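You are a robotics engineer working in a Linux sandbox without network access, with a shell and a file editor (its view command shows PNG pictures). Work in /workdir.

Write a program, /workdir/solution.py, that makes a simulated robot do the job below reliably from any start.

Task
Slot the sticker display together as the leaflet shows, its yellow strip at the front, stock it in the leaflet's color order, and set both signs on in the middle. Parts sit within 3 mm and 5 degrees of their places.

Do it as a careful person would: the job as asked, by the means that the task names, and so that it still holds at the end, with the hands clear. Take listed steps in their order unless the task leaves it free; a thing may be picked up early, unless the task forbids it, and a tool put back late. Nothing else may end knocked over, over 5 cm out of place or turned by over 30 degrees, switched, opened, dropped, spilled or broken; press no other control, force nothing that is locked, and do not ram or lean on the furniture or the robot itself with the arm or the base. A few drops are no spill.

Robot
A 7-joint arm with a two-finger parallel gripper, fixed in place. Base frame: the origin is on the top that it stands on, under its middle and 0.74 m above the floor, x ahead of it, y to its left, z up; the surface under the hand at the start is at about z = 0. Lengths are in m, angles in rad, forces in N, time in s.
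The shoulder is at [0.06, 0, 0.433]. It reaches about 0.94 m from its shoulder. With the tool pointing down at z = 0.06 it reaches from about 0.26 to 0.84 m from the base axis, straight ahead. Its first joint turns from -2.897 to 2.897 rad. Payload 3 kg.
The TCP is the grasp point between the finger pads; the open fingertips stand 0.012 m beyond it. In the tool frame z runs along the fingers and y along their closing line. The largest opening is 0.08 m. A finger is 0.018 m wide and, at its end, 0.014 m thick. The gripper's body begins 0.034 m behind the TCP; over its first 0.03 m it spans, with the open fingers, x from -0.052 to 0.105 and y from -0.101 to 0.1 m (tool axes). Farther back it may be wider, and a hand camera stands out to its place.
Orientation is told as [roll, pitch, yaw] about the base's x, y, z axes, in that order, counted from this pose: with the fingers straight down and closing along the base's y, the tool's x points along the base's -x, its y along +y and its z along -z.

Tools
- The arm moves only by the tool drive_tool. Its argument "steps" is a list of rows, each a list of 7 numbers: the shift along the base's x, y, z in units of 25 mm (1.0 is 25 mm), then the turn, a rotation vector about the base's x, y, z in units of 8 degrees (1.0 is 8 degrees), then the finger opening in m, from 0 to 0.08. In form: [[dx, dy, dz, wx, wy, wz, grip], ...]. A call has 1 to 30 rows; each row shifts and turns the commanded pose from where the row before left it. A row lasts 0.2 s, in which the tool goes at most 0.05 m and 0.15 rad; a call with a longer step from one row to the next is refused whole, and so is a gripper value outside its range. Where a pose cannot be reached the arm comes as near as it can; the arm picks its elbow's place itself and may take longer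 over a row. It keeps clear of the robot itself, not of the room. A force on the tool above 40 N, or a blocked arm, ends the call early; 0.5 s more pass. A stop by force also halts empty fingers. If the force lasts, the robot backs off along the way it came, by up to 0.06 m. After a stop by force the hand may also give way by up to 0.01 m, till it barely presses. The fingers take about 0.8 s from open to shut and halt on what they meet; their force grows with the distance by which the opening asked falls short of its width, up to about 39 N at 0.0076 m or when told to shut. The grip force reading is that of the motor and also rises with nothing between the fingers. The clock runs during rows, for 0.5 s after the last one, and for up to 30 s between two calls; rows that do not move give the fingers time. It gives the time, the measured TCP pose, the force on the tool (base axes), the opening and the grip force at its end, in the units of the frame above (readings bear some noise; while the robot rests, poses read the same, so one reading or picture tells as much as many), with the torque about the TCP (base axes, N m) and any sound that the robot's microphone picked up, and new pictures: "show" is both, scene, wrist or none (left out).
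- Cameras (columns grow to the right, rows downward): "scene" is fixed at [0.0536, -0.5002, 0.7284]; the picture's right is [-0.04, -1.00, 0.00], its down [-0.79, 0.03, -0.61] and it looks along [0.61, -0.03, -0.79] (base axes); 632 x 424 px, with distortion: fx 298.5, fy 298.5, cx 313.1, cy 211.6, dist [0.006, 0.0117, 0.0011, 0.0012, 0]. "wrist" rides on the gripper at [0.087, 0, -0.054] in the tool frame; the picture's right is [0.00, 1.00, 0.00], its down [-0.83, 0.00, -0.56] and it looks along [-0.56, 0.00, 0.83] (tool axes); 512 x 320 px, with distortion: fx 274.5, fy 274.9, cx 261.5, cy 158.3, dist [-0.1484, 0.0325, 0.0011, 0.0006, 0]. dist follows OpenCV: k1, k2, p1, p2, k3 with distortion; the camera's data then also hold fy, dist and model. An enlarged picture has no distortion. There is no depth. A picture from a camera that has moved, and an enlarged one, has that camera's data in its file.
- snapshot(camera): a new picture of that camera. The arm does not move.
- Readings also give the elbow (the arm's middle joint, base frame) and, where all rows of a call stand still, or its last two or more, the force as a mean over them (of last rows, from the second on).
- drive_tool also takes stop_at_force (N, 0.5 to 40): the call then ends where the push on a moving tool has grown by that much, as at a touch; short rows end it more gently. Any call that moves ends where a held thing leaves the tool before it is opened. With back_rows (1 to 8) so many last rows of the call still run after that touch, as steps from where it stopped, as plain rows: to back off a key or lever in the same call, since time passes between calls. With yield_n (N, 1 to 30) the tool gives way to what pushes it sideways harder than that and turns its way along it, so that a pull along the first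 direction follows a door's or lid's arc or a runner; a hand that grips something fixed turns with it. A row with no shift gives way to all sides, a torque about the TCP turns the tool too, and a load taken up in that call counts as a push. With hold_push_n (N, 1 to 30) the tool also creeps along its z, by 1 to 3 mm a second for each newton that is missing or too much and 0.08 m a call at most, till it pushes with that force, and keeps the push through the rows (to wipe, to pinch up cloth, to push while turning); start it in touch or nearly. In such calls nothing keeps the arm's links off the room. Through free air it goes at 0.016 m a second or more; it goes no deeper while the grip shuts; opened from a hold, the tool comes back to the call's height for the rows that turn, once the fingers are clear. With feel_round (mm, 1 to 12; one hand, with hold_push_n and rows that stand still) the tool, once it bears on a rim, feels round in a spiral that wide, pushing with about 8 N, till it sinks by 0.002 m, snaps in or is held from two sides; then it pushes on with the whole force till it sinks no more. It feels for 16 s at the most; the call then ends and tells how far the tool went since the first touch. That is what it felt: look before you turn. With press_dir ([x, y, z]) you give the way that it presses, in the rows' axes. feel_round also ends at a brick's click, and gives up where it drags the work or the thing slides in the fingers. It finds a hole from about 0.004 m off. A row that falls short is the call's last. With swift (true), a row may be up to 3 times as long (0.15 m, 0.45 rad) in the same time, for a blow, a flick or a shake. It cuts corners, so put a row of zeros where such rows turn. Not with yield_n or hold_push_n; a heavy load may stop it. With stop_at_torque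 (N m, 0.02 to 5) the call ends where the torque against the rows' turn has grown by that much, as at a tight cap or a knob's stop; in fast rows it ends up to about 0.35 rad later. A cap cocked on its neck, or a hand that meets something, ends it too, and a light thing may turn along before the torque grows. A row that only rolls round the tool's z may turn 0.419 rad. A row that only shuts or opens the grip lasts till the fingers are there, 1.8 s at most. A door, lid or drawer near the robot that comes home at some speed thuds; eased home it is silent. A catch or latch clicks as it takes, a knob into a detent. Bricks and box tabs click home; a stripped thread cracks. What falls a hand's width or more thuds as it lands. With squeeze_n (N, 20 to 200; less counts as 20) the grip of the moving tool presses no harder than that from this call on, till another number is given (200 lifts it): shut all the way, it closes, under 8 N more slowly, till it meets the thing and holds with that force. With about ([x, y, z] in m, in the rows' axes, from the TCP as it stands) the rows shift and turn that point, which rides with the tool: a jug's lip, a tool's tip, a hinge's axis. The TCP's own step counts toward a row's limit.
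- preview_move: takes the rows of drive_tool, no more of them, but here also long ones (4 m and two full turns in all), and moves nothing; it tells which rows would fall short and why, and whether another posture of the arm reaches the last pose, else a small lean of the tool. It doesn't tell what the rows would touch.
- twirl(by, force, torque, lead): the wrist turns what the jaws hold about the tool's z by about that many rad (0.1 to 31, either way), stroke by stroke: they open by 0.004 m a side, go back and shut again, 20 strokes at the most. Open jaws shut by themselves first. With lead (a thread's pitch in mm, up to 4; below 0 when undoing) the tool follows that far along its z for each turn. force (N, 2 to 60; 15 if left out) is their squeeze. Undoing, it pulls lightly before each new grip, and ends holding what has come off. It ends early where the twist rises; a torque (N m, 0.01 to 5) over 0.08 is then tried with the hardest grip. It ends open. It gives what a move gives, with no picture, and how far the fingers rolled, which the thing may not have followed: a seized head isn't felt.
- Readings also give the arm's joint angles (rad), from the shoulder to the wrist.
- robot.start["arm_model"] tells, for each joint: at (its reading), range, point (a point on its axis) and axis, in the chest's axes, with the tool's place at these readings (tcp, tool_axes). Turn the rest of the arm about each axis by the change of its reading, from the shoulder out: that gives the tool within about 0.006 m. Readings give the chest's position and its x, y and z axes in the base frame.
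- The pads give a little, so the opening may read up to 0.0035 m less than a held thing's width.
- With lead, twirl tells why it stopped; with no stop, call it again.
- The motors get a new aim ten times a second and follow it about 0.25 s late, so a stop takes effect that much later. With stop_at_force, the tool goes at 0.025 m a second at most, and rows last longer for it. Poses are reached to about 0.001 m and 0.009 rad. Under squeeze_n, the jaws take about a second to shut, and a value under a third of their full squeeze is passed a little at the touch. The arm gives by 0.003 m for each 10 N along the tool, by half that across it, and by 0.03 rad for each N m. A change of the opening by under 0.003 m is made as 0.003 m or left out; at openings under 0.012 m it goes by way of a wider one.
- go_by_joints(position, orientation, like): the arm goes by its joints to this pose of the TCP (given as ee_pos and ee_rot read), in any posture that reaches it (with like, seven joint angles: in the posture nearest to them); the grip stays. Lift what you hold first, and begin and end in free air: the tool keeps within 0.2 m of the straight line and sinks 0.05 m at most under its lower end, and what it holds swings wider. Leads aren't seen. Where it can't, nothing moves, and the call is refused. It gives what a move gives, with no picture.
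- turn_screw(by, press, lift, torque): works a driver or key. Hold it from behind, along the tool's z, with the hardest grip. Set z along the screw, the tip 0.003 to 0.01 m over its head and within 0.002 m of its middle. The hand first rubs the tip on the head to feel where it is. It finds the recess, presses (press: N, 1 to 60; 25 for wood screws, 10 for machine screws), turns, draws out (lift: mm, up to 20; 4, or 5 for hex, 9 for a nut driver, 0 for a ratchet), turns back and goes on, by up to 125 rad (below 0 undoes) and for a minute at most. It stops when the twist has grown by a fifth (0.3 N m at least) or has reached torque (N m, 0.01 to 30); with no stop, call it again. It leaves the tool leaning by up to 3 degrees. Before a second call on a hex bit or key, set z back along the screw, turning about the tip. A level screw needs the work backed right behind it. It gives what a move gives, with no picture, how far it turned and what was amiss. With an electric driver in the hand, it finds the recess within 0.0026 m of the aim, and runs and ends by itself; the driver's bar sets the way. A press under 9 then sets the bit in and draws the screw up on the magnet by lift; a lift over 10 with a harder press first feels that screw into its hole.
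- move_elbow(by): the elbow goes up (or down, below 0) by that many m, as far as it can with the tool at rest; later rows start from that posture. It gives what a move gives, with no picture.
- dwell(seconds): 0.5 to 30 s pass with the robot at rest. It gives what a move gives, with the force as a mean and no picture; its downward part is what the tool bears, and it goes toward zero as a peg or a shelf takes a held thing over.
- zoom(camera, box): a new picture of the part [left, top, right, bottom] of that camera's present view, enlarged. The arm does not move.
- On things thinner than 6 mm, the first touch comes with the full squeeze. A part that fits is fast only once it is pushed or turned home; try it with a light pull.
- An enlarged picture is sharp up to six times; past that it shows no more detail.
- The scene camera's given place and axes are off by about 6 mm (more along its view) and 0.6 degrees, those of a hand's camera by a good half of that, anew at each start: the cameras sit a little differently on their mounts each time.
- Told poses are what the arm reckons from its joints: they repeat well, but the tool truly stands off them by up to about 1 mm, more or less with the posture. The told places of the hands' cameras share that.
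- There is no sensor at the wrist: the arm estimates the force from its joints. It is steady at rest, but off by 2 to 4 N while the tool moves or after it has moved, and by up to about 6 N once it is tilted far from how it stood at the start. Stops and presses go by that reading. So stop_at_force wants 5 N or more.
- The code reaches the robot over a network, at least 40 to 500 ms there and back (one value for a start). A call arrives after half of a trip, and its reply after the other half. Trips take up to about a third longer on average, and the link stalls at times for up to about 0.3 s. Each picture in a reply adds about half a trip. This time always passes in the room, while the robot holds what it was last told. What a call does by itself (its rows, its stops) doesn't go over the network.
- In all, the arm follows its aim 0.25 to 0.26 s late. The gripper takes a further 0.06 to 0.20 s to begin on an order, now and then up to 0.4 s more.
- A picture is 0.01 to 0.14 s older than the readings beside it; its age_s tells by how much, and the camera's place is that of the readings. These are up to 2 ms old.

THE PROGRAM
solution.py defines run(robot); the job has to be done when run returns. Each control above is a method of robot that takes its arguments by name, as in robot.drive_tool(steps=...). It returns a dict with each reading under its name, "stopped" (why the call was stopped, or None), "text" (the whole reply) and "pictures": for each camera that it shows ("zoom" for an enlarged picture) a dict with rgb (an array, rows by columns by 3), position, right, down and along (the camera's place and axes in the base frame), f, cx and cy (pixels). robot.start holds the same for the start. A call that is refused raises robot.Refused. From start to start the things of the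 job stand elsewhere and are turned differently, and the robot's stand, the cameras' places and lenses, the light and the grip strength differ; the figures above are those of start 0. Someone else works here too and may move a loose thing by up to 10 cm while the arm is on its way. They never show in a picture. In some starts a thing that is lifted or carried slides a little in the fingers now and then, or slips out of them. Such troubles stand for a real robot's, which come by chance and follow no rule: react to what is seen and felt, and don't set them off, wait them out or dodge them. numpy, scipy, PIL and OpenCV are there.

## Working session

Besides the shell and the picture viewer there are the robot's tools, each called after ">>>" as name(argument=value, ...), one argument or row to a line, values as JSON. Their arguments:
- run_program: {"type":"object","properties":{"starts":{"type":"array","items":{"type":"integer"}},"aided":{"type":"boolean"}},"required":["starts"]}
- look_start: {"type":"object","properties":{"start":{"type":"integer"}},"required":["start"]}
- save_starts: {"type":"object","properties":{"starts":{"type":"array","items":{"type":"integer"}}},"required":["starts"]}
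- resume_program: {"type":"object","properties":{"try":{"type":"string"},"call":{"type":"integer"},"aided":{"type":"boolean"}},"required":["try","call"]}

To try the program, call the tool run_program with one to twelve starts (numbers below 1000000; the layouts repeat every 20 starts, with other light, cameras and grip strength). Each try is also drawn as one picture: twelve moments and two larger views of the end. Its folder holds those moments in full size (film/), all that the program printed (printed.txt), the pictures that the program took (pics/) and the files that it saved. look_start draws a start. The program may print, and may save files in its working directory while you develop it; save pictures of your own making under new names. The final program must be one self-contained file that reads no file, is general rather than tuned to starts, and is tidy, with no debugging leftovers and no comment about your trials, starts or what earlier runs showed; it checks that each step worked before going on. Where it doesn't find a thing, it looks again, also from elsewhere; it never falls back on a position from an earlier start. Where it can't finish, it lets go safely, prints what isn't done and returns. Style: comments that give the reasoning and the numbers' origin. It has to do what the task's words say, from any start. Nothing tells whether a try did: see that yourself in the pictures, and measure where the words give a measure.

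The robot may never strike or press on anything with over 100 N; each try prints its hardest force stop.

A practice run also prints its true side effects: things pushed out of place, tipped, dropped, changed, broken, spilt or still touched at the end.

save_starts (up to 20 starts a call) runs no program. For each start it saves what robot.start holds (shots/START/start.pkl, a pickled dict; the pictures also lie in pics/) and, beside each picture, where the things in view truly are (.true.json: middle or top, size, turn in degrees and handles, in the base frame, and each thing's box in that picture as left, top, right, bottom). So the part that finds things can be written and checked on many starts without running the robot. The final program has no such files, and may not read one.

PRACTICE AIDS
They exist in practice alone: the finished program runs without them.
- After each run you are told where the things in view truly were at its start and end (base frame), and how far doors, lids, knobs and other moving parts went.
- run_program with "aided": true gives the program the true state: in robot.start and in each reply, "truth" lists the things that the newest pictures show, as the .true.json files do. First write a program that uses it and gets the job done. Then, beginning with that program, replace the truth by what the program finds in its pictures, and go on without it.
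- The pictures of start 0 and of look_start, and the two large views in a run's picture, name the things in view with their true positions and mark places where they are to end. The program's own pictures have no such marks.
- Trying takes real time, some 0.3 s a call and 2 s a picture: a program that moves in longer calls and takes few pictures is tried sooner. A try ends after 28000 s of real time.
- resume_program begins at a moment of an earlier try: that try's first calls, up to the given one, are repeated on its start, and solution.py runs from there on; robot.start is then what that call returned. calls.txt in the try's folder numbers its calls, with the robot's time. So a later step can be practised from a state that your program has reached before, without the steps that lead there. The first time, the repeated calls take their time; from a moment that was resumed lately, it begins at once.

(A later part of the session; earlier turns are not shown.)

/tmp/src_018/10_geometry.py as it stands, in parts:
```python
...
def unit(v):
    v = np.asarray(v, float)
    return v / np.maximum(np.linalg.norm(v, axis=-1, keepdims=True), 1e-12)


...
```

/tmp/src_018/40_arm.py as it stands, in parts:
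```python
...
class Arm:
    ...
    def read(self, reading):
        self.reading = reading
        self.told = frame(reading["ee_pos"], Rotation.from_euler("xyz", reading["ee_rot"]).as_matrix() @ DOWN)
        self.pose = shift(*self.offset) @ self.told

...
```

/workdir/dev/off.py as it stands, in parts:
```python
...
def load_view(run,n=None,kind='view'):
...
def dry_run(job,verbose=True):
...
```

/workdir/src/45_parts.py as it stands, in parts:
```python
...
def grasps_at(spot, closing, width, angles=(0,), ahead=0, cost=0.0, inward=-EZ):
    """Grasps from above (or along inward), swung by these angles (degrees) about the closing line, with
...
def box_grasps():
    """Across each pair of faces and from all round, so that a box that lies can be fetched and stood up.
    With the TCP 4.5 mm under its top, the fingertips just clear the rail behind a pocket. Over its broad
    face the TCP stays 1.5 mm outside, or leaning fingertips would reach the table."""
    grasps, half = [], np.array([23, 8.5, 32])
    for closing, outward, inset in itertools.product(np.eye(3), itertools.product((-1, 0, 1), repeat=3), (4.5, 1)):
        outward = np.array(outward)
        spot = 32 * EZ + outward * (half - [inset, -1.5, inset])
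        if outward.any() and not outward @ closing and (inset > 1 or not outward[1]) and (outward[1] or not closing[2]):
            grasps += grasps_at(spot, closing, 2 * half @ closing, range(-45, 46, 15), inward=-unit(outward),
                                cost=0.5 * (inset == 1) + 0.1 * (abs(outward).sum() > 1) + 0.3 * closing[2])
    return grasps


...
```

```bash
cd /workdir && cat dev/hooks.py dev/off.py dev/replay.py build.sh; ls runs
```

```text
# ---- dev hooks (not part of the final program)
import time as _time, pickle as _pickle, traceback as _tb, os as _os, json as _json
_CFG = _json.load(open('/workdir/dev/cfg.json'))
_LOG = open("log.txt", "w")
_S = dict(n=0, truth=[], job=None, t0=_time.time(), k=0, sim=0)
class _Stop(BaseException): pass
def log(*a):
    print(f"[{_S['n']:3d} {_S['sim']:4.0f}s]", *a, file=_LOG, flush=True)
def _f(v, k=1000, d=1):
    return "(" + " ".join(f"{x*k:.{d}f}" for x in np.ravel(v)) + ")"
def _six(T):
    s = untwist(T); return _f(s[:3]) + _f(s[3:], 1 / DEG)
class _Robot:
    def __init__(self, r, start): self.r = r; self.start = start; self.Refused = r.Refused
    def __getattr__(self, name):
        fn = getattr(self.r, name)
        def call(**kw):
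            if _time.time() - _S['t0'] > _CFG['real']: raise _Stop('watchdog')
            out = fn(**kw); _S['n'] += 1; _S['sim'] = out.get('time_s', _S['sim'])
            if out.get('truth'): _S['truth'] = out['truth']
            if name == 'drive_tool':
                if out['stopped'] and 'stop_at_force' not in kw or out['stopped'] and 'force' not in str(out['stopped']) and 'touch' not in str(out['stopped']): log('STOPPED', out['stopped'], '|', out['text'][:300].replace('\n', ' '))
                for line in out['text'].split('\n'):
                    if 'sound' in line.lower() or 'heard' in line.lower(): log('SOUND', line)
            return out
        return call
def _wrap(cls, name, after=None, before=None):
    fn = getattr(cls, name)
    def w(self, *a, **k):
        ctx = before(self, *a, **k) if before else None
        try: out = fn(self, *a, **k)
        except Trouble as e:
            if not getattr(e, 'logged', 0): log('TROUBLE in', name, ':', e); e.logged = 1
            raise
        if after: after(self, ctx, out, *a, **k)
        return out
    setattr(cls, name, w)
def _state(self):
    return dict(gap=self.arm.gap, error=self.camera.error, gain=self.camera.gain, hand=self.arm.pose, reading={k: v for k, v in self.arm.reading.items() if k in ('ee_pos', 'ee_rot', 'finger_gap', 'time_s')},
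                things={t.name: t.pose for t in self.backdrop() + [self.mat] if t.name != 'holder'}, holders=[(t.shape.size[0], t.pose) for t in self.holders], placed=[p.name for p in self.parts if p.placed],
                held=self.held and self.held.name, bare=self.bare.votes.astype(np.float16), grasp=self.grasp, truth=_S['truth'], mount=self.mount, offset=self.arm.offset, held_gap=self.held_gap, taken_from=self.taken_from,
                sequence=[p.name for p in self.sequence], last_seen={p.name: p.last_seen for p in self.parts}, grip=self.arm.grip, ceiling=self.ceiling)
def _restore(job, d):
    job.by = {t.name: t for t in job.parts + [job.base, job.leaflet, job.mat, job.table, job.pedestal]}
    for name, pose in d['things'].items(): job.by[name].pose = pose
    job.holders = [Thing('holder', holder_shape(l / MM), P) for l, P in d['holders']]
    for name in d['placed']: job.by[name].placed = True
    job.held = job.by[d['held']] if d['held'] else None; job.grasp = d['grasp']; job.held_gap = d.get('held_gap', d['gap']); job.taken_from = d.get('taken_from')
    job.camera.error, job.camera.gain, job.ceiling = d['error'], d['gain'], d.get('ceiling', 0.135)
    job.mount, job.arm.offset, job.arm.grip = d.get('mount', job.mount), d.get('offset', np.zeros(3)), d.get('grip', OPEN)
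    job.bare.votes = d['bare'].astype(float)
    if 'sequence' in d: job.sequence = [job.by[n] for n in d['sequence']]
    for i, p in enumerate(job.sequence[9:-1]): assign(p, i // 3, 2 - i % 3)
    for n, v in d.get('last_seen', {}).items(): job.by[n].last_seen = v
def _dump(self, view, name):
    _pickle.dump(dict(_state(self), rgb=view.rgb.astype(np.uint8), told=view.told, f=view.f, centre=view.centre), open(f"{name}{_S['n']:03d}.pkl", "wb"))
_wrap(Bench, 'snap', lambda self, ctx, view, *a, **k: _dump(self, view, 'view'))
def _true(self, part):
    key = {'side': 'side', 'rail': 'rail', 'box': part.name.split()[0]}.get(part.name.split()[1], part.name.split()[0])
    L = _S['truth'] if isinstance(_S['truth'], list) else _S['truth'].get('things', [])
    L = [t for t in L if key in t['name'] and 'centre' in t]
    if not L or part.pose is None: return ''
    t = min(L, key=lambda t: np.linalg.norm(t['centre'] - part.middle))
    return ' TRUE-est ' + _f(self.base.pose[:3, :3].T @ (t['centre'] - part.middle), d=0) + ' tilt %s/%.0f' % (t.get('tilt'), np.arccos(np.clip(part.pose[2, 2], -1, 1)) / DEG) + ' yaw %.0f' % ((t['yaw'] - heading(part.pose[:3, 0]) / DEG + 45) % 90 - 45)
def _track(self, before, out, part, view, *a):
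    if out is False or (out and (apart(before, part.pose)[0] > 0.003 or apart(before, part.pose)[1] > 0.05)):
        log('  track', part.name, out, 'merit %.2f' % _S.get('merit', 0), _six(inverse(before) @ part.pose), _true(self, part))
_wrap(Job, 'track', _track, lambda self, part, view, *a: part.pose)
_refine = refine
def refine(*a):
    _S['merit'] = _refine(*a); return _S['merit']
_fit = fit
def fit(*a):
    out = _fit(*a); _S['share'] = out[0]; return out
_wrap(Bench, 'seek', lambda self, c, out, part, *a, **k: _S.get('started') and log('  seek', part.name, out, out and _f(part.middle), _true(self, part)))
def _sd(self, before, out, view):
    d = apart(before, self.base.pose)
    if not out or _S['share'] < 0.8 or d[0] > 0.0007 or d[1] > 0.004: log('  display', out, 'share %.2f' % _S['share'], _six(inverse(before) @ self.base.pose))
_wrap(Job, 'sight_display', _sd, lambda self, view: self.base.pose)
def _sh(self, before, out, view):
    log('  held merit %.2f' % out, _six(inverse(before) @ self.grasp), 'gap %.1f' % (self.arm.gap * 1000), _true(self, self.held))
    if _CFG.get('scene') and self.held:
        v = View(self.robot.start['pictures']['scene'], Camera()); u = v.project(self.held.middle)
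        u = np.clip(u, (66, 44), (566, 380)); box = [int(x) for x in np.r_[u - (66, 44), u + (66, 44)]]
        _dump(self, View(self.robot.zoom(camera='scene', box=box)['pictures']['zoom'], Camera()), 'scene')
_wrap(Job, 'sight_held', _sh, lambda self, view: self.grasp)
def _lower(self, c, out, goal, *a):
    T = inverse(self.base.pose)
    log('  lower h=%.1f' % (out * 1000), 'off', _f((T[:3, :3] @ (self.held.pose[:3, 3] - goal[:3, 3]))[:2]), 'F', _f(T[:3, :3] @ self.arm.force, 1, 0), '' if self.arm.reading['stopped'] else 'free')
_wrap(Job, 'lower', _lower)
def _take(self, c, out, part, plan):
    log('  took', part.name, _f(plan.grasp.tool[:3, 3], d=0), 'w %.0f open %.0f gap %.1f lean %.0f roll %.0f price %.2f' % (plan.grasp.width * 1000, plan.opening * 1000, self.arm.gap * 1000, lean_of(self.arm.pose) / DEG, plan.grasp.roll / DEG, plan.price), 'r %.2f' % np.linalg.norm(self.arm.pose[:2, 3]), c)
def _pre(self, part):
    _S['started'] = 1; log(part.name.upper(), 'real %.0f cpu %.0f' % (_time.time() - _S['t0'], _time.process_time()))
    _pickle.dump(_state(self), open(f"state{_S['n']:03d}.pkl", "wb"))
    if part.name == _CFG.get('until'): raise _Stop('until')
_wrap(Job, 'take', _take, lambda self, part, plan: _true(self, part))
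_wrap(Job, 'advance', None, _pre)
_wrap(Job, 'set_down', lambda self, c, out, goal, gap: log('  parked at', _f(apply(inverse(self.base.pose), goal[:3, 3]), d=0), 'up', goal[2, :3].round(1)))
_wrap(Bench, 'lose', None, lambda self, part: log('  LOST', part.name))
def _insp(self, c, out, part, views):
    d = self.misplacement(part)
    log('  inspect', part.name, 'ok' if out else 'BAD', len(views), 'merit %.2f %.1f mm %.1f deg' % (_S['merit'], d[0] * 1000, d[1] / DEG), _f(apply(inverse(self.base.pose), part.pose[:3, 3]) - np.array(part.place) * MM), _true(self, part))
_wrap(Job, 'inspect', _insp)
def _refit(self, before, out, part, view):
    if self.arm.pose[2, 3] < part.middle[2] + 0.075 and np.linalg.norm((self.arm.pose[:3, 3] - part.middle)[:2]) < 0.06 and part is _S.get('taking'):
        log('  last look %.2f' % out, _six(inverse(before) @ part.pose), _true(self, part))
_wrap(Job, 'refit', _refit, lambda self, part, view: part.pose)
_wrap(Job, 'take', lambda *a: _S.update(taking=None), lambda self, part, plan: _S.update(taking=part))
_wrap(Job, 'face', lambda self, c, out, box: c[0] and log('  faced', box.name, 'turned %.0f' % (apart(c[1], box.pose)[1] / DEG), _true(self, box)), lambda self, box: (box.in_doubt, box.pose))
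_wrap(Job, 'recover', None, lambda self: log('  RECOVER', self.held and self.held.name))
_wrap(Job, 'review', None, lambda self: log('REVIEW'))
_wrap(Job, 'strayed', lambda self, c, out, part, view: out and log('  strayed?', part.name))
for _n in ('insert', 'approach', 'hover', 'travel', 'move', 'find', 'plan'): _wrap(Job, _n)
_run = run
def run(robot):
    start = robot.start
    if 'arm_model' not in start or start['time_s'] > 1:
        folder, n = _CFG['resume']; _S['n'] = n
        start = _pickle.load(open(f'{folder}/start.pkl', 'rb'))
        f = f'{folder}/state{n:03d}.pkl'
        d = _pickle.load(open(f if _os.path.exists(f) else f'{folder}/view{n:03d}.pkl', 'rb'))
        def prepare(job):
            _restore(job, d); job.arm.read(robot.start if 'ee_pos' in robot.start else dict(start, **d['reading']))
        Job.prepare = prepare
    _pickle.dump(start, open('start.pkl', 'wb'))
    try: _run(_Robot(robot, start))
    except _Stop as e: log('STOP', e)
    except Exception: log(_tb.format_exc()); raise
    log('END real %.0f' % (_time.time() - _S['t0']))
# offline helpers: load solution + a saved view as a Job
import sys, os, pickle, glob, time
sys.path.insert(0,'/workdir/dev')
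exec(''.join(open(f).read() for f in sorted(glob.glob('/workdir/src/*.py'))))
from util import save
class FakeRobot:
    def __init__(s,start): s.start=start
_h=open('/workdir/dev/hooks.py').read(); exec(_h[_h.index('def _restore'):_h.index('def _dump')])
def load_view(run,n=None,kind='view'):
    d0=glob.glob(f'/workdir/runs/{run}')[0]
    f=sorted(glob.glob(d0+'/view*.pkl'))[-1] if n is None else f'{d0}/{kind}{n:03d}.pkl'
    d=pickle.load(open(f,'rb'))
    st=d0+'/start.pkl'
    job=Job(FakeRobot(pickle.load(open(st if os.path.exists(st) else f"/workdir/shots/{int(d0.split('start')[-1])%20}/start.pkl",'rb'))))
    _restore(job,d); H=d['hand']
    job.arm.read(dict(job.arm.reading,finger_gap=d['gap'])); job.arm.pose=H; job.truth=d['truth']
    if 'rgb' not in d: return job,None
    T=d['told']
    view=View(dict(rgb=d['rgb'],position=T[:3,3],right=T[:3,0],down=T[:3,1],along=T[:3,2],f=d['f'],cx=d['centre'][0],cy=d['centre'][1]),job.camera if kind=='view' else Camera(),Thing('hand',fingers_shape(round(d['gap']/MM*2)/2),H))
    return job,view
def draw(view,things,scale=2):
    im=np.clip(view.rgb,0,255).astype(np.uint8); im=cv2.resize(im,None,fx=scale,fy=scale,interpolation=cv2.INTER_CUBIC)
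    for t in things:
        P,sl,off=edge_offsets(view,t,[o for o in things if o is not t],2)
        for q,o in zip((view.project(P)+.5)*scale-.5,off): cv2.circle(im,tuple(int(x) for x in np.round(q)),0,(0,255,0) if abs(o)<0.8 else (255,0,255),-1)
    return np.ascontiguousarray(im[::-1,::-1])
def dry_run(job,verbose=True):
    order=job.sequence
    for w in order:
        for k in range(6):
            if w.placed: break
            t=time.time()
            try: part,plan,last=job.plan(w)
            except Trouble as e:
                print('   FAIL',e,'r %.2f'%np.linalg.norm(w.middle[:2]),f3(apply(inverse(job.base.pose),w.middle),d=0),'t %.1f'%(time.time()-t)); w.pose=job.places(w)[0]; w.placed=True; break
            l=lean_of(plan.grasp.over(part.pose))/DEG
            if verbose or not last or l>1 or plan.price>1: print('  ',w.name,'|',part.name if part is not w else '','' if last else 'PARK '+f3(apply(inverse(job.base.pose),plan.goal[:3,3]),d=0),f3(plan.grasp.tool[:3,3],d=0),'w %.0f'%(plan.grasp.width*1000),'lean %.0f %.0f'%(l,lean_of(plan.goal@plan.grasp.tool)/DEG),'roll %.0f'%(plan.grasp.roll/DEG),'price %.2f open %.0f t %.1f'%(plan.price,plan.opening*1000,time.time()-t))
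            part.pose=plan.goal; part.placed=last
        else: print('   LOOP',w.name)
def f3(v,k=1000,d=1): return "("+" ".join(f"{x*k:.{d}f}" for x in np.ravel(v))+")"
def six(T):
    s=untwist(T); return f3(s[:3])+f3(s[3:],1/DEG)
if __name__=='__main__':
    # off.py run scale cols n n n : overlays with the poses known at the next saved view
    run,scale,cols=sys.argv[1],int(sys.argv[2]),int(sys.argv[3]); ims=[]
    for n in sys.argv[4:]:
        job,view=load_view(run,int(n)); ims.append(draw(view,job.things(),scale) if scale>1 else np.ascontiguousarray(view.rgb.astype(np.uint8)[::-1,::-1]))
        cv2.putText(ims[-1],n,(4,14),0,0.5,(255,0,255),1)
    save('a',ims,cols)
# replays the survey of a run on its saved views
exec(open('/workdir/dev/off.py').read().split("if __name__")[0])
def replay(run,upto='all'):
    d0=f'/workdir/runs/{run}'; st=sorted(glob.glob(d0+'/state*.pkl')); n0=int(st[0][-7:-4]) if st else 99
    D=[pickle.load(open(f,'rb')) for f in sorted(glob.glob(d0+'/view*.pkl')) if int(f[-7:-4])<=n0]
    start=pickle.load(open(d0+'/start.pkl','rb')); robot=FakeRobot(start); job=Job(robot); cur={}
    def zoom(camera,box):
        if camera=='scene': return dict(pictures=dict(zoom=start['pictures']['scene']))
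        d=cur['d']; T=d['told']
        return dict(pictures=dict(zoom=dict(rgb=d['rgb'],position=T[:3,3],right=T[:3,0],down=T[:3,1],along=T[:3,2],f=d['f'],cx=d['centre'][0],cy=d['centre'][1])))
    robot.zoom=zoom; used=set(); truth={}
    def look_at(point,azimuth,elevation,distance,box=PAST_FINGERS):
        f={512:230,384:321,192:703}[box[2]-box[0]]; eye=point-distance*np.array([np.cos(azimuth*DEG)*np.cos(elevation*DEG),np.sin(azimuth*DEG)*np.cos(elevation*DEG),-np.sin(elevation*DEG)])
        c=[i for i,d in enumerate(D) if i not in used and abs(d['f']/f-1)<0.14]
        if not c: return None
        i=min(c,key=lambda i:np.linalg.norm(D[i]['told'][:3,3]-eye)) if used and box==WHOLE and job.base.pose is not None else c[0]; used.add(i); cur['d']=D[i]; job.arm.read(dict(start,**D[i]['reading'])); return job.snap(box)
    job.look_at=look_at
    for L in [start.get('truth',[])]+[d['truth'] for d in D]:
        for t in (L if isinstance(L,list) else L.get('things',[])):
            if 'centre' in t: truth[(t['name'],)+tuple(np.round(t['centre'],2))]=t
    job.truth=list(truth.values()); job.by={t.name:t for t in job.parts}
    job.views=[job.find_base()] if upto=='base' else job.survey()
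    if upto=='all': job.find_parts(job.views); job.order=job.read_leaflet()
    return job
def errors(job):
    out={}
    for part in job.parts:
        key={'side':'side','rail':'rail','box':part.name.split()[0]}.get(part.name.split()[1],part.name.split()[0])
        L=[t for t in job.truth if key in t['name']]
        if part.pose is None: out[part.name]=None
        elif L:
            t=min(L,key=lambda t:np.linalg.norm(t['centre']-part.middle)); out[part.name]=np.r_[job.base.pose[:3,:3].T@(t['centre']-part.middle)*1000,t.get('tilt',0)-np.arccos(np.clip(part.pose[2,2],-1,1))/DEG]
    return out
if __name__=='__main__':
    for d in sorted(sum([glob.glob('/workdir/runs/'+p) for p in sys.argv[1:]],[])):
        run=os.path.basename(d); t=time.time()
        try: job=replay(run)
        except Trouble as e: print(run,e); continue
        E=errors(job); V=np.array([e for e in E.values() if e is not None])
        print(run,job.camera.gain.round(2),'med',np.median(V,0)[:3].round(1),'rms',np.sqrt((V**2).mean(0))[:3].round(1),[(k,None if e is None else tuple(int(x) for x in e.round())) for k,e in E.items() if e is None or abs(e).max()>3],'t %.0f'%(time.time()-t),flush=True)
#!/bin/bash
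cd /workdir
if [ "$1" = final ]; then cat src/*.py > solution.py; else cat src/*.py dev/hooks.py > solution.py; fi
python -m py_compile solution.py && python -m pyflakes solution.py 2>/dev/null; wc -l solution.py
002_start1
003_start2
004_start2
005_start11
006_start2
007_start2
008_start0
009_start15
009_start2
010_start15
010_start21
010_start27
010_start28
010_start30
010_start31
010_start33
010_start37
011_start15
012_start2
013_start0
013_start15
013_start2
013_start21
013_start27
013_start28
014_start0
015_start0
015_start15
015_start3
016_start0
016_start15
016_start2
016_start3
017_start3
018_start40
018_start41
018_start42
018_start43
018_start45
018_start47
018_start50
018_start51
018_start53
018_start54
018_start55
018_start57
```

```bash
cd /workdir && cat > /tmp/dry.py <<'EOF'
exec(open('/workdir/dev/off.py').read().split("if __name__")[0])
for run in sys.argv[1:]:
    d0=f'/workdir/runs/{run}'; st=sorted(glob.glob(d0+'/state*.pkl'))
    if not st: print(run,'no state'); continue
    job,_=load_view(run,int(st[0][-7:-4]),'state')
    print('==',run,[p.name for p in job.parts if p.pose is None])
    if any(p.pose is None for p in job.parts): continue
    dry_run(job,True)
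EOF
python /tmp/dry.py 018_start40 018_start45 018_start54 2>&1 | cut -c1-130
```

```text
== 018_start40 []
   low step | high step PARK (194 48 -18) (0 0 45) w 24 lean 0 0 roll 0 price 0.15 open 35 t 4.8
   low step |   (0 0 21) w 24 lean 0 0 roll 0 price 0.07 open 36 t 0.3
   high step |   (0 0 45) w 24 lean 0 0 roll 0 price 0.08 open 36 t 0.2
   left side |   (22 0 76) w 6 lean 0 0 roll 0 price 0.16 open 19 t 0.0
   right side |   (22 0 76) w 6 lean 0 0 roll 0 price 0.16 open 24 t 0.0
   front rail |   (-12 0 24) w 5 lean 0 0 roll 0 price 1.10 open 12 t 1.0
   middle rail |   (12 0 24) w 5 lean 0 0 roll 0 price 1.09 open 12 t 1.0
   rear rail |   (-12 0 24) w 5 lean 0 0 roll 0 price 0.84 open 12 t 0.6
   back panel |   (-12 0 42) w 5 lean 0 0 roll 0 price 0.07 open 24 t 0.1
   small sign |   (0 0 35) w 36 lean 0 0 roll 0 price 0.71 open 46 t 0.3
   yellow box |   (0 -10 60) w 46 lean 15 15 roll 0 price 1.07 open 60 t 0.3
   orange box |   (0 0 63) w 17 lean 0 0 roll 0 price 0.75 open 35 t 1.0
   red box |   (0 0 63) w 17 lean 0 0 roll 0 price 0.69 open 35 t 0.6
   blue box |   (0 10 60) w 46 lean 0 0 roll 0 price 0.44 open 64 t 0.5
   teal box |   (22 0 63) w 17 lean 0 0 roll 0 price 0.73 open 35 t 0.1
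   green box |   (0 0 60) w 17 lean 0 0 roll 0 price 0.59 open 35 t 0.6
   brown box |   (0 -10 60) w 46 lean 0 0 roll 0 price 0.23 open 64 t 0.3
   pink box |   (0 0 60) w 17 lean 0 0 roll 0 price 0.37 open 30 t 0.2
   purple box |   (0 0 60) w 17 lean 0 0 roll 0 price 0.41 open 35 t 0.3
   header sign |   (0 0 76) w 3 lean 0 0 roll 0 price 0.11 open 24 t 0.0
== 018_start45 []
   low step | back panel PARK (-52 -113 -19) (12 0 42) w 5 lean 0 0 roll 0 price 0.16 open 17 t 5.2
   low step |   (30 0 21) w 24 lean 0 0 roll 0 price 0.77 open 35 t 0.4
   high step |   (30 0 47) w 24 lean 20 20 roll 0 price 1.36 open 36 t 0.4
   left side |   (22 0 76) w 6 lean 0 0 roll 0 price 0.12 open 18 t 0.0
   right side |   (22 0 76) w 6 lean 0 0 roll 0 price 0.10 open 24 t 0.1
   front rail |   (12 0 27) w 5 lean 10 10 roll 0 price 1.22 open 14 t 0.9
   middle rail |   (-12 0 27) w 5 lean 10 10 roll 0 price 1.26 open 14 t 0.8
   rear rail |   (-12 0 24) w 5 lean 0 0 roll 0 price 0.83 open 12 t 0.6
   back panel |   (12 0 42) w 5 lean 0 0 roll 0 price 0.06 open 19 t 0.1
   small sign |   (0 0 35) w 36 lean 0 0 roll 0 price 1.11 open 45 t 0.2
   yellow box |   (0 10 60) w 46 lean 0 0 roll 0 price 0.30 open 64 t 0.4
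   orange box |   (0 0 63) w 17 lean 0 0 roll 0 price 0.71 open 35 t 0.5
   red box |   (0 0 63) w 17 lean 0 0 roll 0 price 0.68 open 35 t 0.7
   blue box |   (0 0 60) w 17 lean 0 0 roll 0 price 0.53 open 35 t 0.4
   teal box |   (0 0 60) w 17 lean 0 0 roll 0 price 0.54 open 35 t 0.6
   green box |   (0 0 60) w 17 lean 0 0 roll 0 price 0.50 open 35 t 0.3
   brown box |   (0 -10 60) w 46 lean 0 0 roll 0 price 0.31 open 59 t 0.3
   pink box |   (18 0 60) w 17 lean 0 0 roll 0 price 0.48 open 35 t 0.1
   purple box |   (0 0 60) w 17 lean 0 0 roll 0 price 0.46 open 35 t 0.4
   header sign |   (0 0 76) w 3 lean 0 0 roll 0 price 0.10 open 24 t 0.0
== 018_start54 []
   low step |   (-15 0 21) w 24 lean 0 0 roll 0 price 0.53 open 34 t 0.5
   high step |   (-45 0 48) w 24 lean 30 30 roll 0 price 2.29 open 34 t 0.6
   left side |   (22 0 76) w 6 lean 0 0 roll 0 price 0.08 open 18 t 0.0
   right side |   (22 0 76) w 6 lean 0 0 roll 0 price 0.06 open 24 t 0.0
   front rail |   (12 0 24) w 5 lean 0 0 roll 0 price 1.00 open 13 t 1.0
   middle rail |   (12 0 24) w 5 lean 0 0 roll 0 price 0.98 open 13 t 1.4
   rear rail |   (-12 0 24) w 5 lean 0 0 roll 0 price 0.77 open 13 t 0.4
   back panel |   (12 0 42) w 5 lean 0 0 roll 0 price 0.07 open 24 t 0.1
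   small sign |   (0 0 31) w 36 lean 0 0 roll 0 price 0.19 open 47 t 0.1
   yellow box |   (0 -10 60) w 46 lean 0 0 roll 0 price 0.52 open 64 t 0.3
   orange box |   (0 0 63) w 17 lean 0 0 roll 0 price 0.84 open 28 t 0.8
   red box |  PARK (-22 -113 -18) (-18 0 60) w 17 lean 30 30 roll 0 price 1.92 open 24 t 3.4
   red box |   (0 0 63) w 17 lean 0 0 roll 0 price 0.68 open 35 t 1.0
   blue box |   (0 10 60) w 46 lean 0 0 roll 0 price 0.32 open 64 t 0.6
   teal box |  PARK (-102 -113 -18) (0 0 60) w 17 lean 30 30 roll 0 price 1.21 open 35 t 1.3
   teal box |   (0 0 60) w 17 lean 0 0 roll 0 price 0.49 open 35 t 0.5
   green box |   (0 0 60) w 17 lean 0 0 roll 0 price 0.60 open 30 t 0.5
   brown box |   (0 -10 60) w 46 lean 0 0 roll 0 price 0.31 open 64 t 0.4
   pink box |   (0 0 60) w 17 lean 0 0 roll 0 price 0.51 open 35 t 0.5
   purple box |   (0 0 60) w 17 lean 0 0 roll 0 price 0.39 open 35 t 0.4
   header sign |   (0 0 76) w 3 lean 0 0 roll 0 price 0.11 open 24 t 0.1
```

```bash
cd /workdir && grep -h "took\|parked" runs/018_start40/log.txt | cut -c1-150
```

```text
[ 32   97s]   took high step (0 0 45) w 24 open 35 gap 23.6 lean 2 roll 0 price 0.14 r 0.32  TRUE-est (2 0 -1) tilt 0/0 yaw 0
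[ 36  108s]   parked at (174 38 -18) up [0. 0. 1.]
[ 44  125s]   took low step (0 0 21) w 24 open 36 gap 23.2 lean 0 roll 0 price 0.04 r 0.37  TRUE-est (2 0 -0) tilt 0/0 yaw 0
[ 57  151s]   took high step (0 0 45) w 24 open 38 gap 23.6 lean 1 roll 0 price 0.06 r 0.65  TRUE-est (1 1 -0) tilt 0/0 yaw 0
[ 70  178s]   took left side (22 0 76) w 6 open 19 gap 5.9 lean 0 roll 0 price 0.08 r 0.41  TRUE-est (1 0 -1) tilt 0/0 yaw 0
[ 86  207s]   took right side (22 0 76) w 6 open 23 gap 5.9 lean 0 roll 0 price 0.08 r 0.38  TRUE-est (1 0 -1) tilt 0/0 yaw 0
[109  258s]   took front rail (-12 0 24) w 5 open 12 gap 4.3 lean 0 roll 0 price 1.10 r 0.55  TRUE-est (2 0 -0) tilt 0/0 yaw 0
[122  285s]   took middle rail (12 0 24) w 5 open 13 gap 4.3 lean 0 roll 0 price 1.07 r 0.50  TRUE-est (1 0 -1) tilt 0/0 yaw 0
[135  311s]   took rear rail (-12 0 24) w 5 open 12 gap 4.3 lean 0 roll 0 price 0.77 r 0.61  TRUE-est (1 -0 -1) tilt 0/0 yaw 0
[148  335s]   took back panel (-12 0 42) w 5 open 24 gap 4.7 lean 0 roll 0 price 0.04 r 0.44  TRUE-est (2 -0 -1) tilt 0/0 yaw 0
[161  361s]   took small sign (0 0 35) w 36 open 46 gap 35.3 lean 0 roll 0 price 0.69 r 0.56 
[199  432s]   took small sign (0 0 35) w 36 open 44 gap 35.3 lean 1 roll 0 price 0.97 r 0.66 
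[237  500s]   took small sign (0 0 35) w 36 open 44 gap 35.3 lean 0 roll 0 price 0.87 r 0.66 
[275  572s]   took small sign (0 0 31) w 36 open 50 gap 35.7 lean 0 roll 0 price 0.15 r 0.65 
[289  602s]   took yellow box (0 0 63) w 46 open 63 gap 45.0 lean 15 roll 0 price 0.88 r 0.88  TRUE-est (1 1 0) tilt 0/0 yaw 1
[302  631s]   took orange box (0 0 63) w 17 open 35 gap 16.4 lean 0 roll 0 price 0.39 r 0.69  TRUE-est (1 0 -0) tilt 0/0 yaw -0
[315  659s]   took red box (0 0 63) w 17 open 35 gap 16.4 lean 0 roll 0 price 0.38 r 0.72  TRUE-est (1 1 1) tilt 0/0 yaw -0
[328  687s]   took blue box (0 0 63) w 17 open 35 gap 16.4 lean 0 roll 0 price 0.25 r 0.78  TRUE-est (1 1 -1) tilt 0/0 yaw -0
[341  713s]   took teal box (22 0 63) w 17 open 35 gap 16.4 lean 0 roll 0 price 0.37 r 0.85  TRUE-est (1 1 1) tilt 0/0 yaw -0
[354  744s]   took green box (0 0 63) w 17 open 35 gap 16.4 lean 0 roll 0 price 0.36 r 0.65  TRUE-est (1 0 -0) tilt 0/0 yaw 0
[367  775s]   took brown box (0 0 63) w 17 open 35 gap 16.4 lean 0 roll 0 price 0.21 r 0.75 
[380  804s]   took pink box (0 0 63) w 17 open 33 gap 16.4 lean 0 roll 0 price 0.21 r 0.68  TRUE-est (1 0 1) tilt 0/0 yaw -1
[393  832s]   took purple box (0 0 63) w 17 open 35 gap 16.4 lean 0 roll 0 price 0.23 r 0.81  TRUE-est (0 0 1) tilt 0/0 yaw -0
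[406  859s]   took header sign (0 0 76) w 3 open 24 gap 2.5 lean 0 roll 0 price 0.03 r 0.64 
```

```bash
cd /workdir && grep -h "took\|parked" runs/018_start54/log.txt | cut -c1-120 | tail -14; grep -h "took\|parked" runs/018_start45/log.txt | cut -c1-120 | head -5
```

```text
[163  313s]   took yellow box (0 0 63) w 46 open 63 gap 45.1 lean 0 roll 0 price 0.45 r 0.64  TRUE-est (1 1 1) tilt 0/0 
[176  336s]   took orange box (0 0 63) w 17 open 29 gap 16.4 lean 1 roll 0 price 0.46 r 0.78  TRUE-est (1 1 1) tilt 0/0 
[189  367s]   took red box (-22 0 63) w 17 open 25 gap 16.4 lean 30 roll 0 price 1.90 r 0.90  TRUE-est (-0 1 2) tilt 0/0
[193  376s]   parked at (-2 -113 -18) up [0. 0. 1.]
[201  391s]   took red box (0 0 63) w 17 open 35 gap 16.4 lean 0 roll 0 price 0.40 r 0.60  TRUE-est (1 1 1) tilt 0/0 yaw
[214  412s]   took blue box (0 0 63) w 46 open 62 gap 45.1 lean 1 roll 0 price 0.32 r 0.68  TRUE-est (1 1 1) tilt 0/0 ya
[227  445s]   took teal box (0 0 58) w 17 open 35 gap 16.8 lean 30 roll 0 price 1.12 r 0.91  TRUE-est (0 2 2) tilt 0/0 y
[231  453s]   parked at (-83 -112 -17) up [0. 0. 1.]
[239  466s]   took teal box (0 0 63) w 17 open 35 gap 16.4 lean 0 roll 0 price 0.25 r 0.54  TRUE-est (1 1 2) tilt 0/0 ya
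[252  490s]   took green box (0 0 63) w 17 open 33 gap 16.4 lean 0 roll 0 price 0.35 r 0.76  TRUE-est (1 1 1) tilt 0/0 y
[265  513s]   took brown box (0 0 63) w 17 open 35 gap 16.4 lean 0 roll 0 price 0.26 r 0.69 
[278  535s]   took pink box (0 0 63) w 17 open 35 gap 16.4 lean 0 roll 0 price 0.29 r 0.76  TRUE-est (1 1 1) tilt 0/0 ya
[291  560s]   took purple box (0 0 63) w 17 open 35 gap 15.7 lean 0 roll 0 price 0.28 r 0.78  TRUE-est (1 1 2) tilt 0/0 
[304  584s]   took header sign (0 0 76) w 3 open 24 gap 3.2 lean 0 roll 0 price 0.03 r 0.74 
[ 30   81s]   took back panel (12 0 42) w 5 open 17 gap 4.6 lean 0 roll 0 price 0.13 r 0.37  TRUE-est (-1 1 -0) tilt 0/0
[ 34   89s]   parked at (-32 -113 -19) up [0. 0. 1.]
[ 42  102s]   took low step (30 0 21) w 24 open 35 gap 23.2 lean 0 roll 0 price 0.73 r 0.38  TRUE-est (-2 1 -0) tilt 0/0
[ 61  133s]   took high step (30 0 47) w 24 open 36 gap 23.6 lean 28 roll 0 price 1.32 r 0.25  TRUE-est (-1 1 -0) tilt 0
[ 74  154s]   took left side (22 0 76) w 6 open 18 gap 6.1 lean 0 roll 0 price 0.11 r 0.42  TRUE-est (-1 1 -0) tilt 0/0 
```

```bash
cd /workdir && python - <<'EOF'
import re
p='src/45_parts.py'; s=open(p).read()
old='''            grasps += grasps_at(spot, closing, 2 * half @ closing, range(-45, 46, 15), inward=-unit(outward),
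                                cost=0.5 * (inset == 1) + 0.1 * (abs(outward).sum() > 1) + 0.3 * closing[2])
'''
new='''            # Whatever leaves less of the pads on the box costs.
            cost = 0.5 * (inset == 1) + 0.1 * (abs(outward).sum() > 1) + 0.8 * abs(outward[1]) + 0.3 * closing[2]
            grasps += grasps_at(spot, closing, 2 * half @ closing, range(-45, 46, 15), cost=cost, inward=-unit(outward))
'''
assert old in s
open(p,'w').write(s.replace(old,new))
EOF
python /tmp/dry.py 018_start40 018_start47 018_start50 018_start53 2>&1 | grep "box\|==\|FAIL\|LOOP" | cut -c1-130
```

```text
== 018_start40 []
   yellow box |   (0 0 60) w 46 lean 15 15 roll 0 price 1.07 open 61 t 0.2
   orange box |   (0 0 63) w 17 lean 0 0 roll 0 price 0.75 open 35 t 0.9
   red box |   (0 0 63) w 17 lean 0 0 roll 0 price 0.69 open 35 t 0.5
   blue box |   (0 0 60) w 17 lean 0 0 roll 0 price 0.50 open 35 t 0.4
   teal box |   (22 0 63) w 17 lean 0 0 roll 0 price 0.73 open 35 t 0.1
   green box |   (0 0 60) w 17 lean 0 0 roll 0 price 0.59 open 35 t 0.5
   brown box |   (0 0 60) w 17 lean 0 0 roll 0 price 0.40 open 34 t 0.3
   pink box |   (0 0 60) w 17 lean 0 0 roll 0 price 0.37 open 30 t 0.2
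   purple box |   (0 0 60) w 17 lean 0 0 roll 0 price 0.41 open 35 t 0.3
== 018_start47 []
   yellow box |   (0 0 60) w 46 lean 0 0 roll 0 price 0.42 open 64 t 0.3
   orange box |  PARK (-141 -77 5) (-18 0 60) w 17 lean 30 30 roll 0 price 1.58 open 35 t 0.7
   orange box |  PARK (-112 -113 -18) (0 0 60) w 17 lean 45 45 roll 0 price 1.70 open 29 t 1.5
   orange box |   (0 0 63) w 17 lean 0 0 roll 0 price 0.68 open 35 t 0.7
   red box |   (0 0 63) w 17 lean 0 0 roll 0 price 0.72 open 35 t 0.4
   blue box |   (0 0 60) w 46 lean 0 0 roll 0 price 0.40 open 59 t 0.2
   teal box |  PARK (158 37 -18) (18 0 60) w 17 lean 30 30 roll 0 price 1.31 open 35 t 1.8
   teal box |   (22 0 63) w 17 lean 0 0 roll 0 price 1.01 open 27 t 0.8
   green box |   (0 0 60) w 17 lean 0 0 roll 0 price 0.52 open 35 t 0.4
   brown box |   (0 0 60) w 17 lean 0 0 roll 0 price 0.38 open 35 t 0.4
   pink box |   (0 0 60) w 17 lean 0 0 roll 0 price 0.40 open 35 t 0.3
   purple box |   (18 0 60) w 17 lean 0 0 roll 0 price 0.71 open 28 t 0.4
== 018_start50 []
   yellow box |   (0 0 63) w 17 lean 0 0 roll 0 price 0.84 open 35 t 0.8
   orange box |   (0 0 63) w 17 lean 0 0 roll 0 price 0.71 open 35 t 0.6
   red box |   (0 0 63) w 17 lean 0 0 roll 0 price 0.74 open 35 t 0.7
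   blue box |   (0 0 60) w 17 lean 0 0 roll 0 price 0.55 open 35 t 0.4
   teal box |  PARK (226 73 -10) (0 10 32) w 46 lean 15 15 roll 0 price 1.91 open 54 t 1.1
   teal box |  PARK (298 87 -18) (0 10 32) w 46 lean 45 45 roll 0 price 3.23 open 53 t 0.8
   teal box |   (0 0 60) w 17 lean 0 0 roll 0 price 0.57 open 35 t 0.5
   green box |  PARK (218 87 -18) (0 0 60) w 46 lean 0 0 roll 0 price 0.12 open 64 t 1.8
   green box |   (0 0 60) w 17 lean 0 0 roll 0 price 0.56 open 35 t 0.4
   brown box |   (0 0 60) w 46 lean 15 15 roll 0 price 1.03 open 64 t 0.2
   pink box |  PARK (298 87 -18) (0 0 60) w 46 lean 15 15 roll 0 price 0.64 open 64 t 0.8
   pink box |   (0 0 60) w 17 lean 0 0 roll 0 price 0.39 open 35 t 0.3
   purple box |   (0 0 60) w 17 lean 0 0 roll 0 price 0.44 open 35 t 0.4
== 018_start53 []
   yellow box |   (0 0 60) w 46 lean 0 0 roll 0 price 0.49 open 59 t 0.4
   orange box |   (0 0 63) w 17 lean 0 0 roll 0 price 0.69 open 35 t 0.4
   red box |   (0 0 63) w 17 lean 0 0 roll 0 price 0.81 open 35 t 0.8
   blue box |   (0 0 60) w 46 lean 0 0 roll 0 price 0.44 open 64 t 0.5
   teal box |   (0 0 60) w 17 lean 0 0 roll 0 price 0.52 open 35 t 0.5
   green box |   (0 0 60) w 17 lean 0 0 roll 0 price 0.59 open 30 t 0.3
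   brown box |   (0 0 63) w 17 lean 15 15 roll 0 price 1.31 open 35 t 0.2
   pink box |   (0 0 60) w 17 lean 0 0 roll 0 price 0.41 open 35 t 0.3
   purple box |  PARK (154 -90 -10) (0 10 5) w 46 lean 0 0 roll 0 price 1.39 open 55 t 1.8
   purple box |  PARK (-137 -98 -18) (0 10 32) w 46 lean 45 45 roll 0 price 3.06 open 54 t 1.0
   purple box |   (0 0 60) w 17 lean 0 0 roll 0 price 0.42 open 29 t 0.4
```

```bash
cd /workdir && echo '{"real": 5400, "scene": 1}' > dev/cfg.json && ./build.sh && rm -rf /tmp/src_019 && cp -r src /tmp/src_019 && df -h /workdir | tail -1 && du -sh runs
```

```text
1991 solution.py
/dev/vda        252G  3.1G   79G   4% /
1.6G	runs
```

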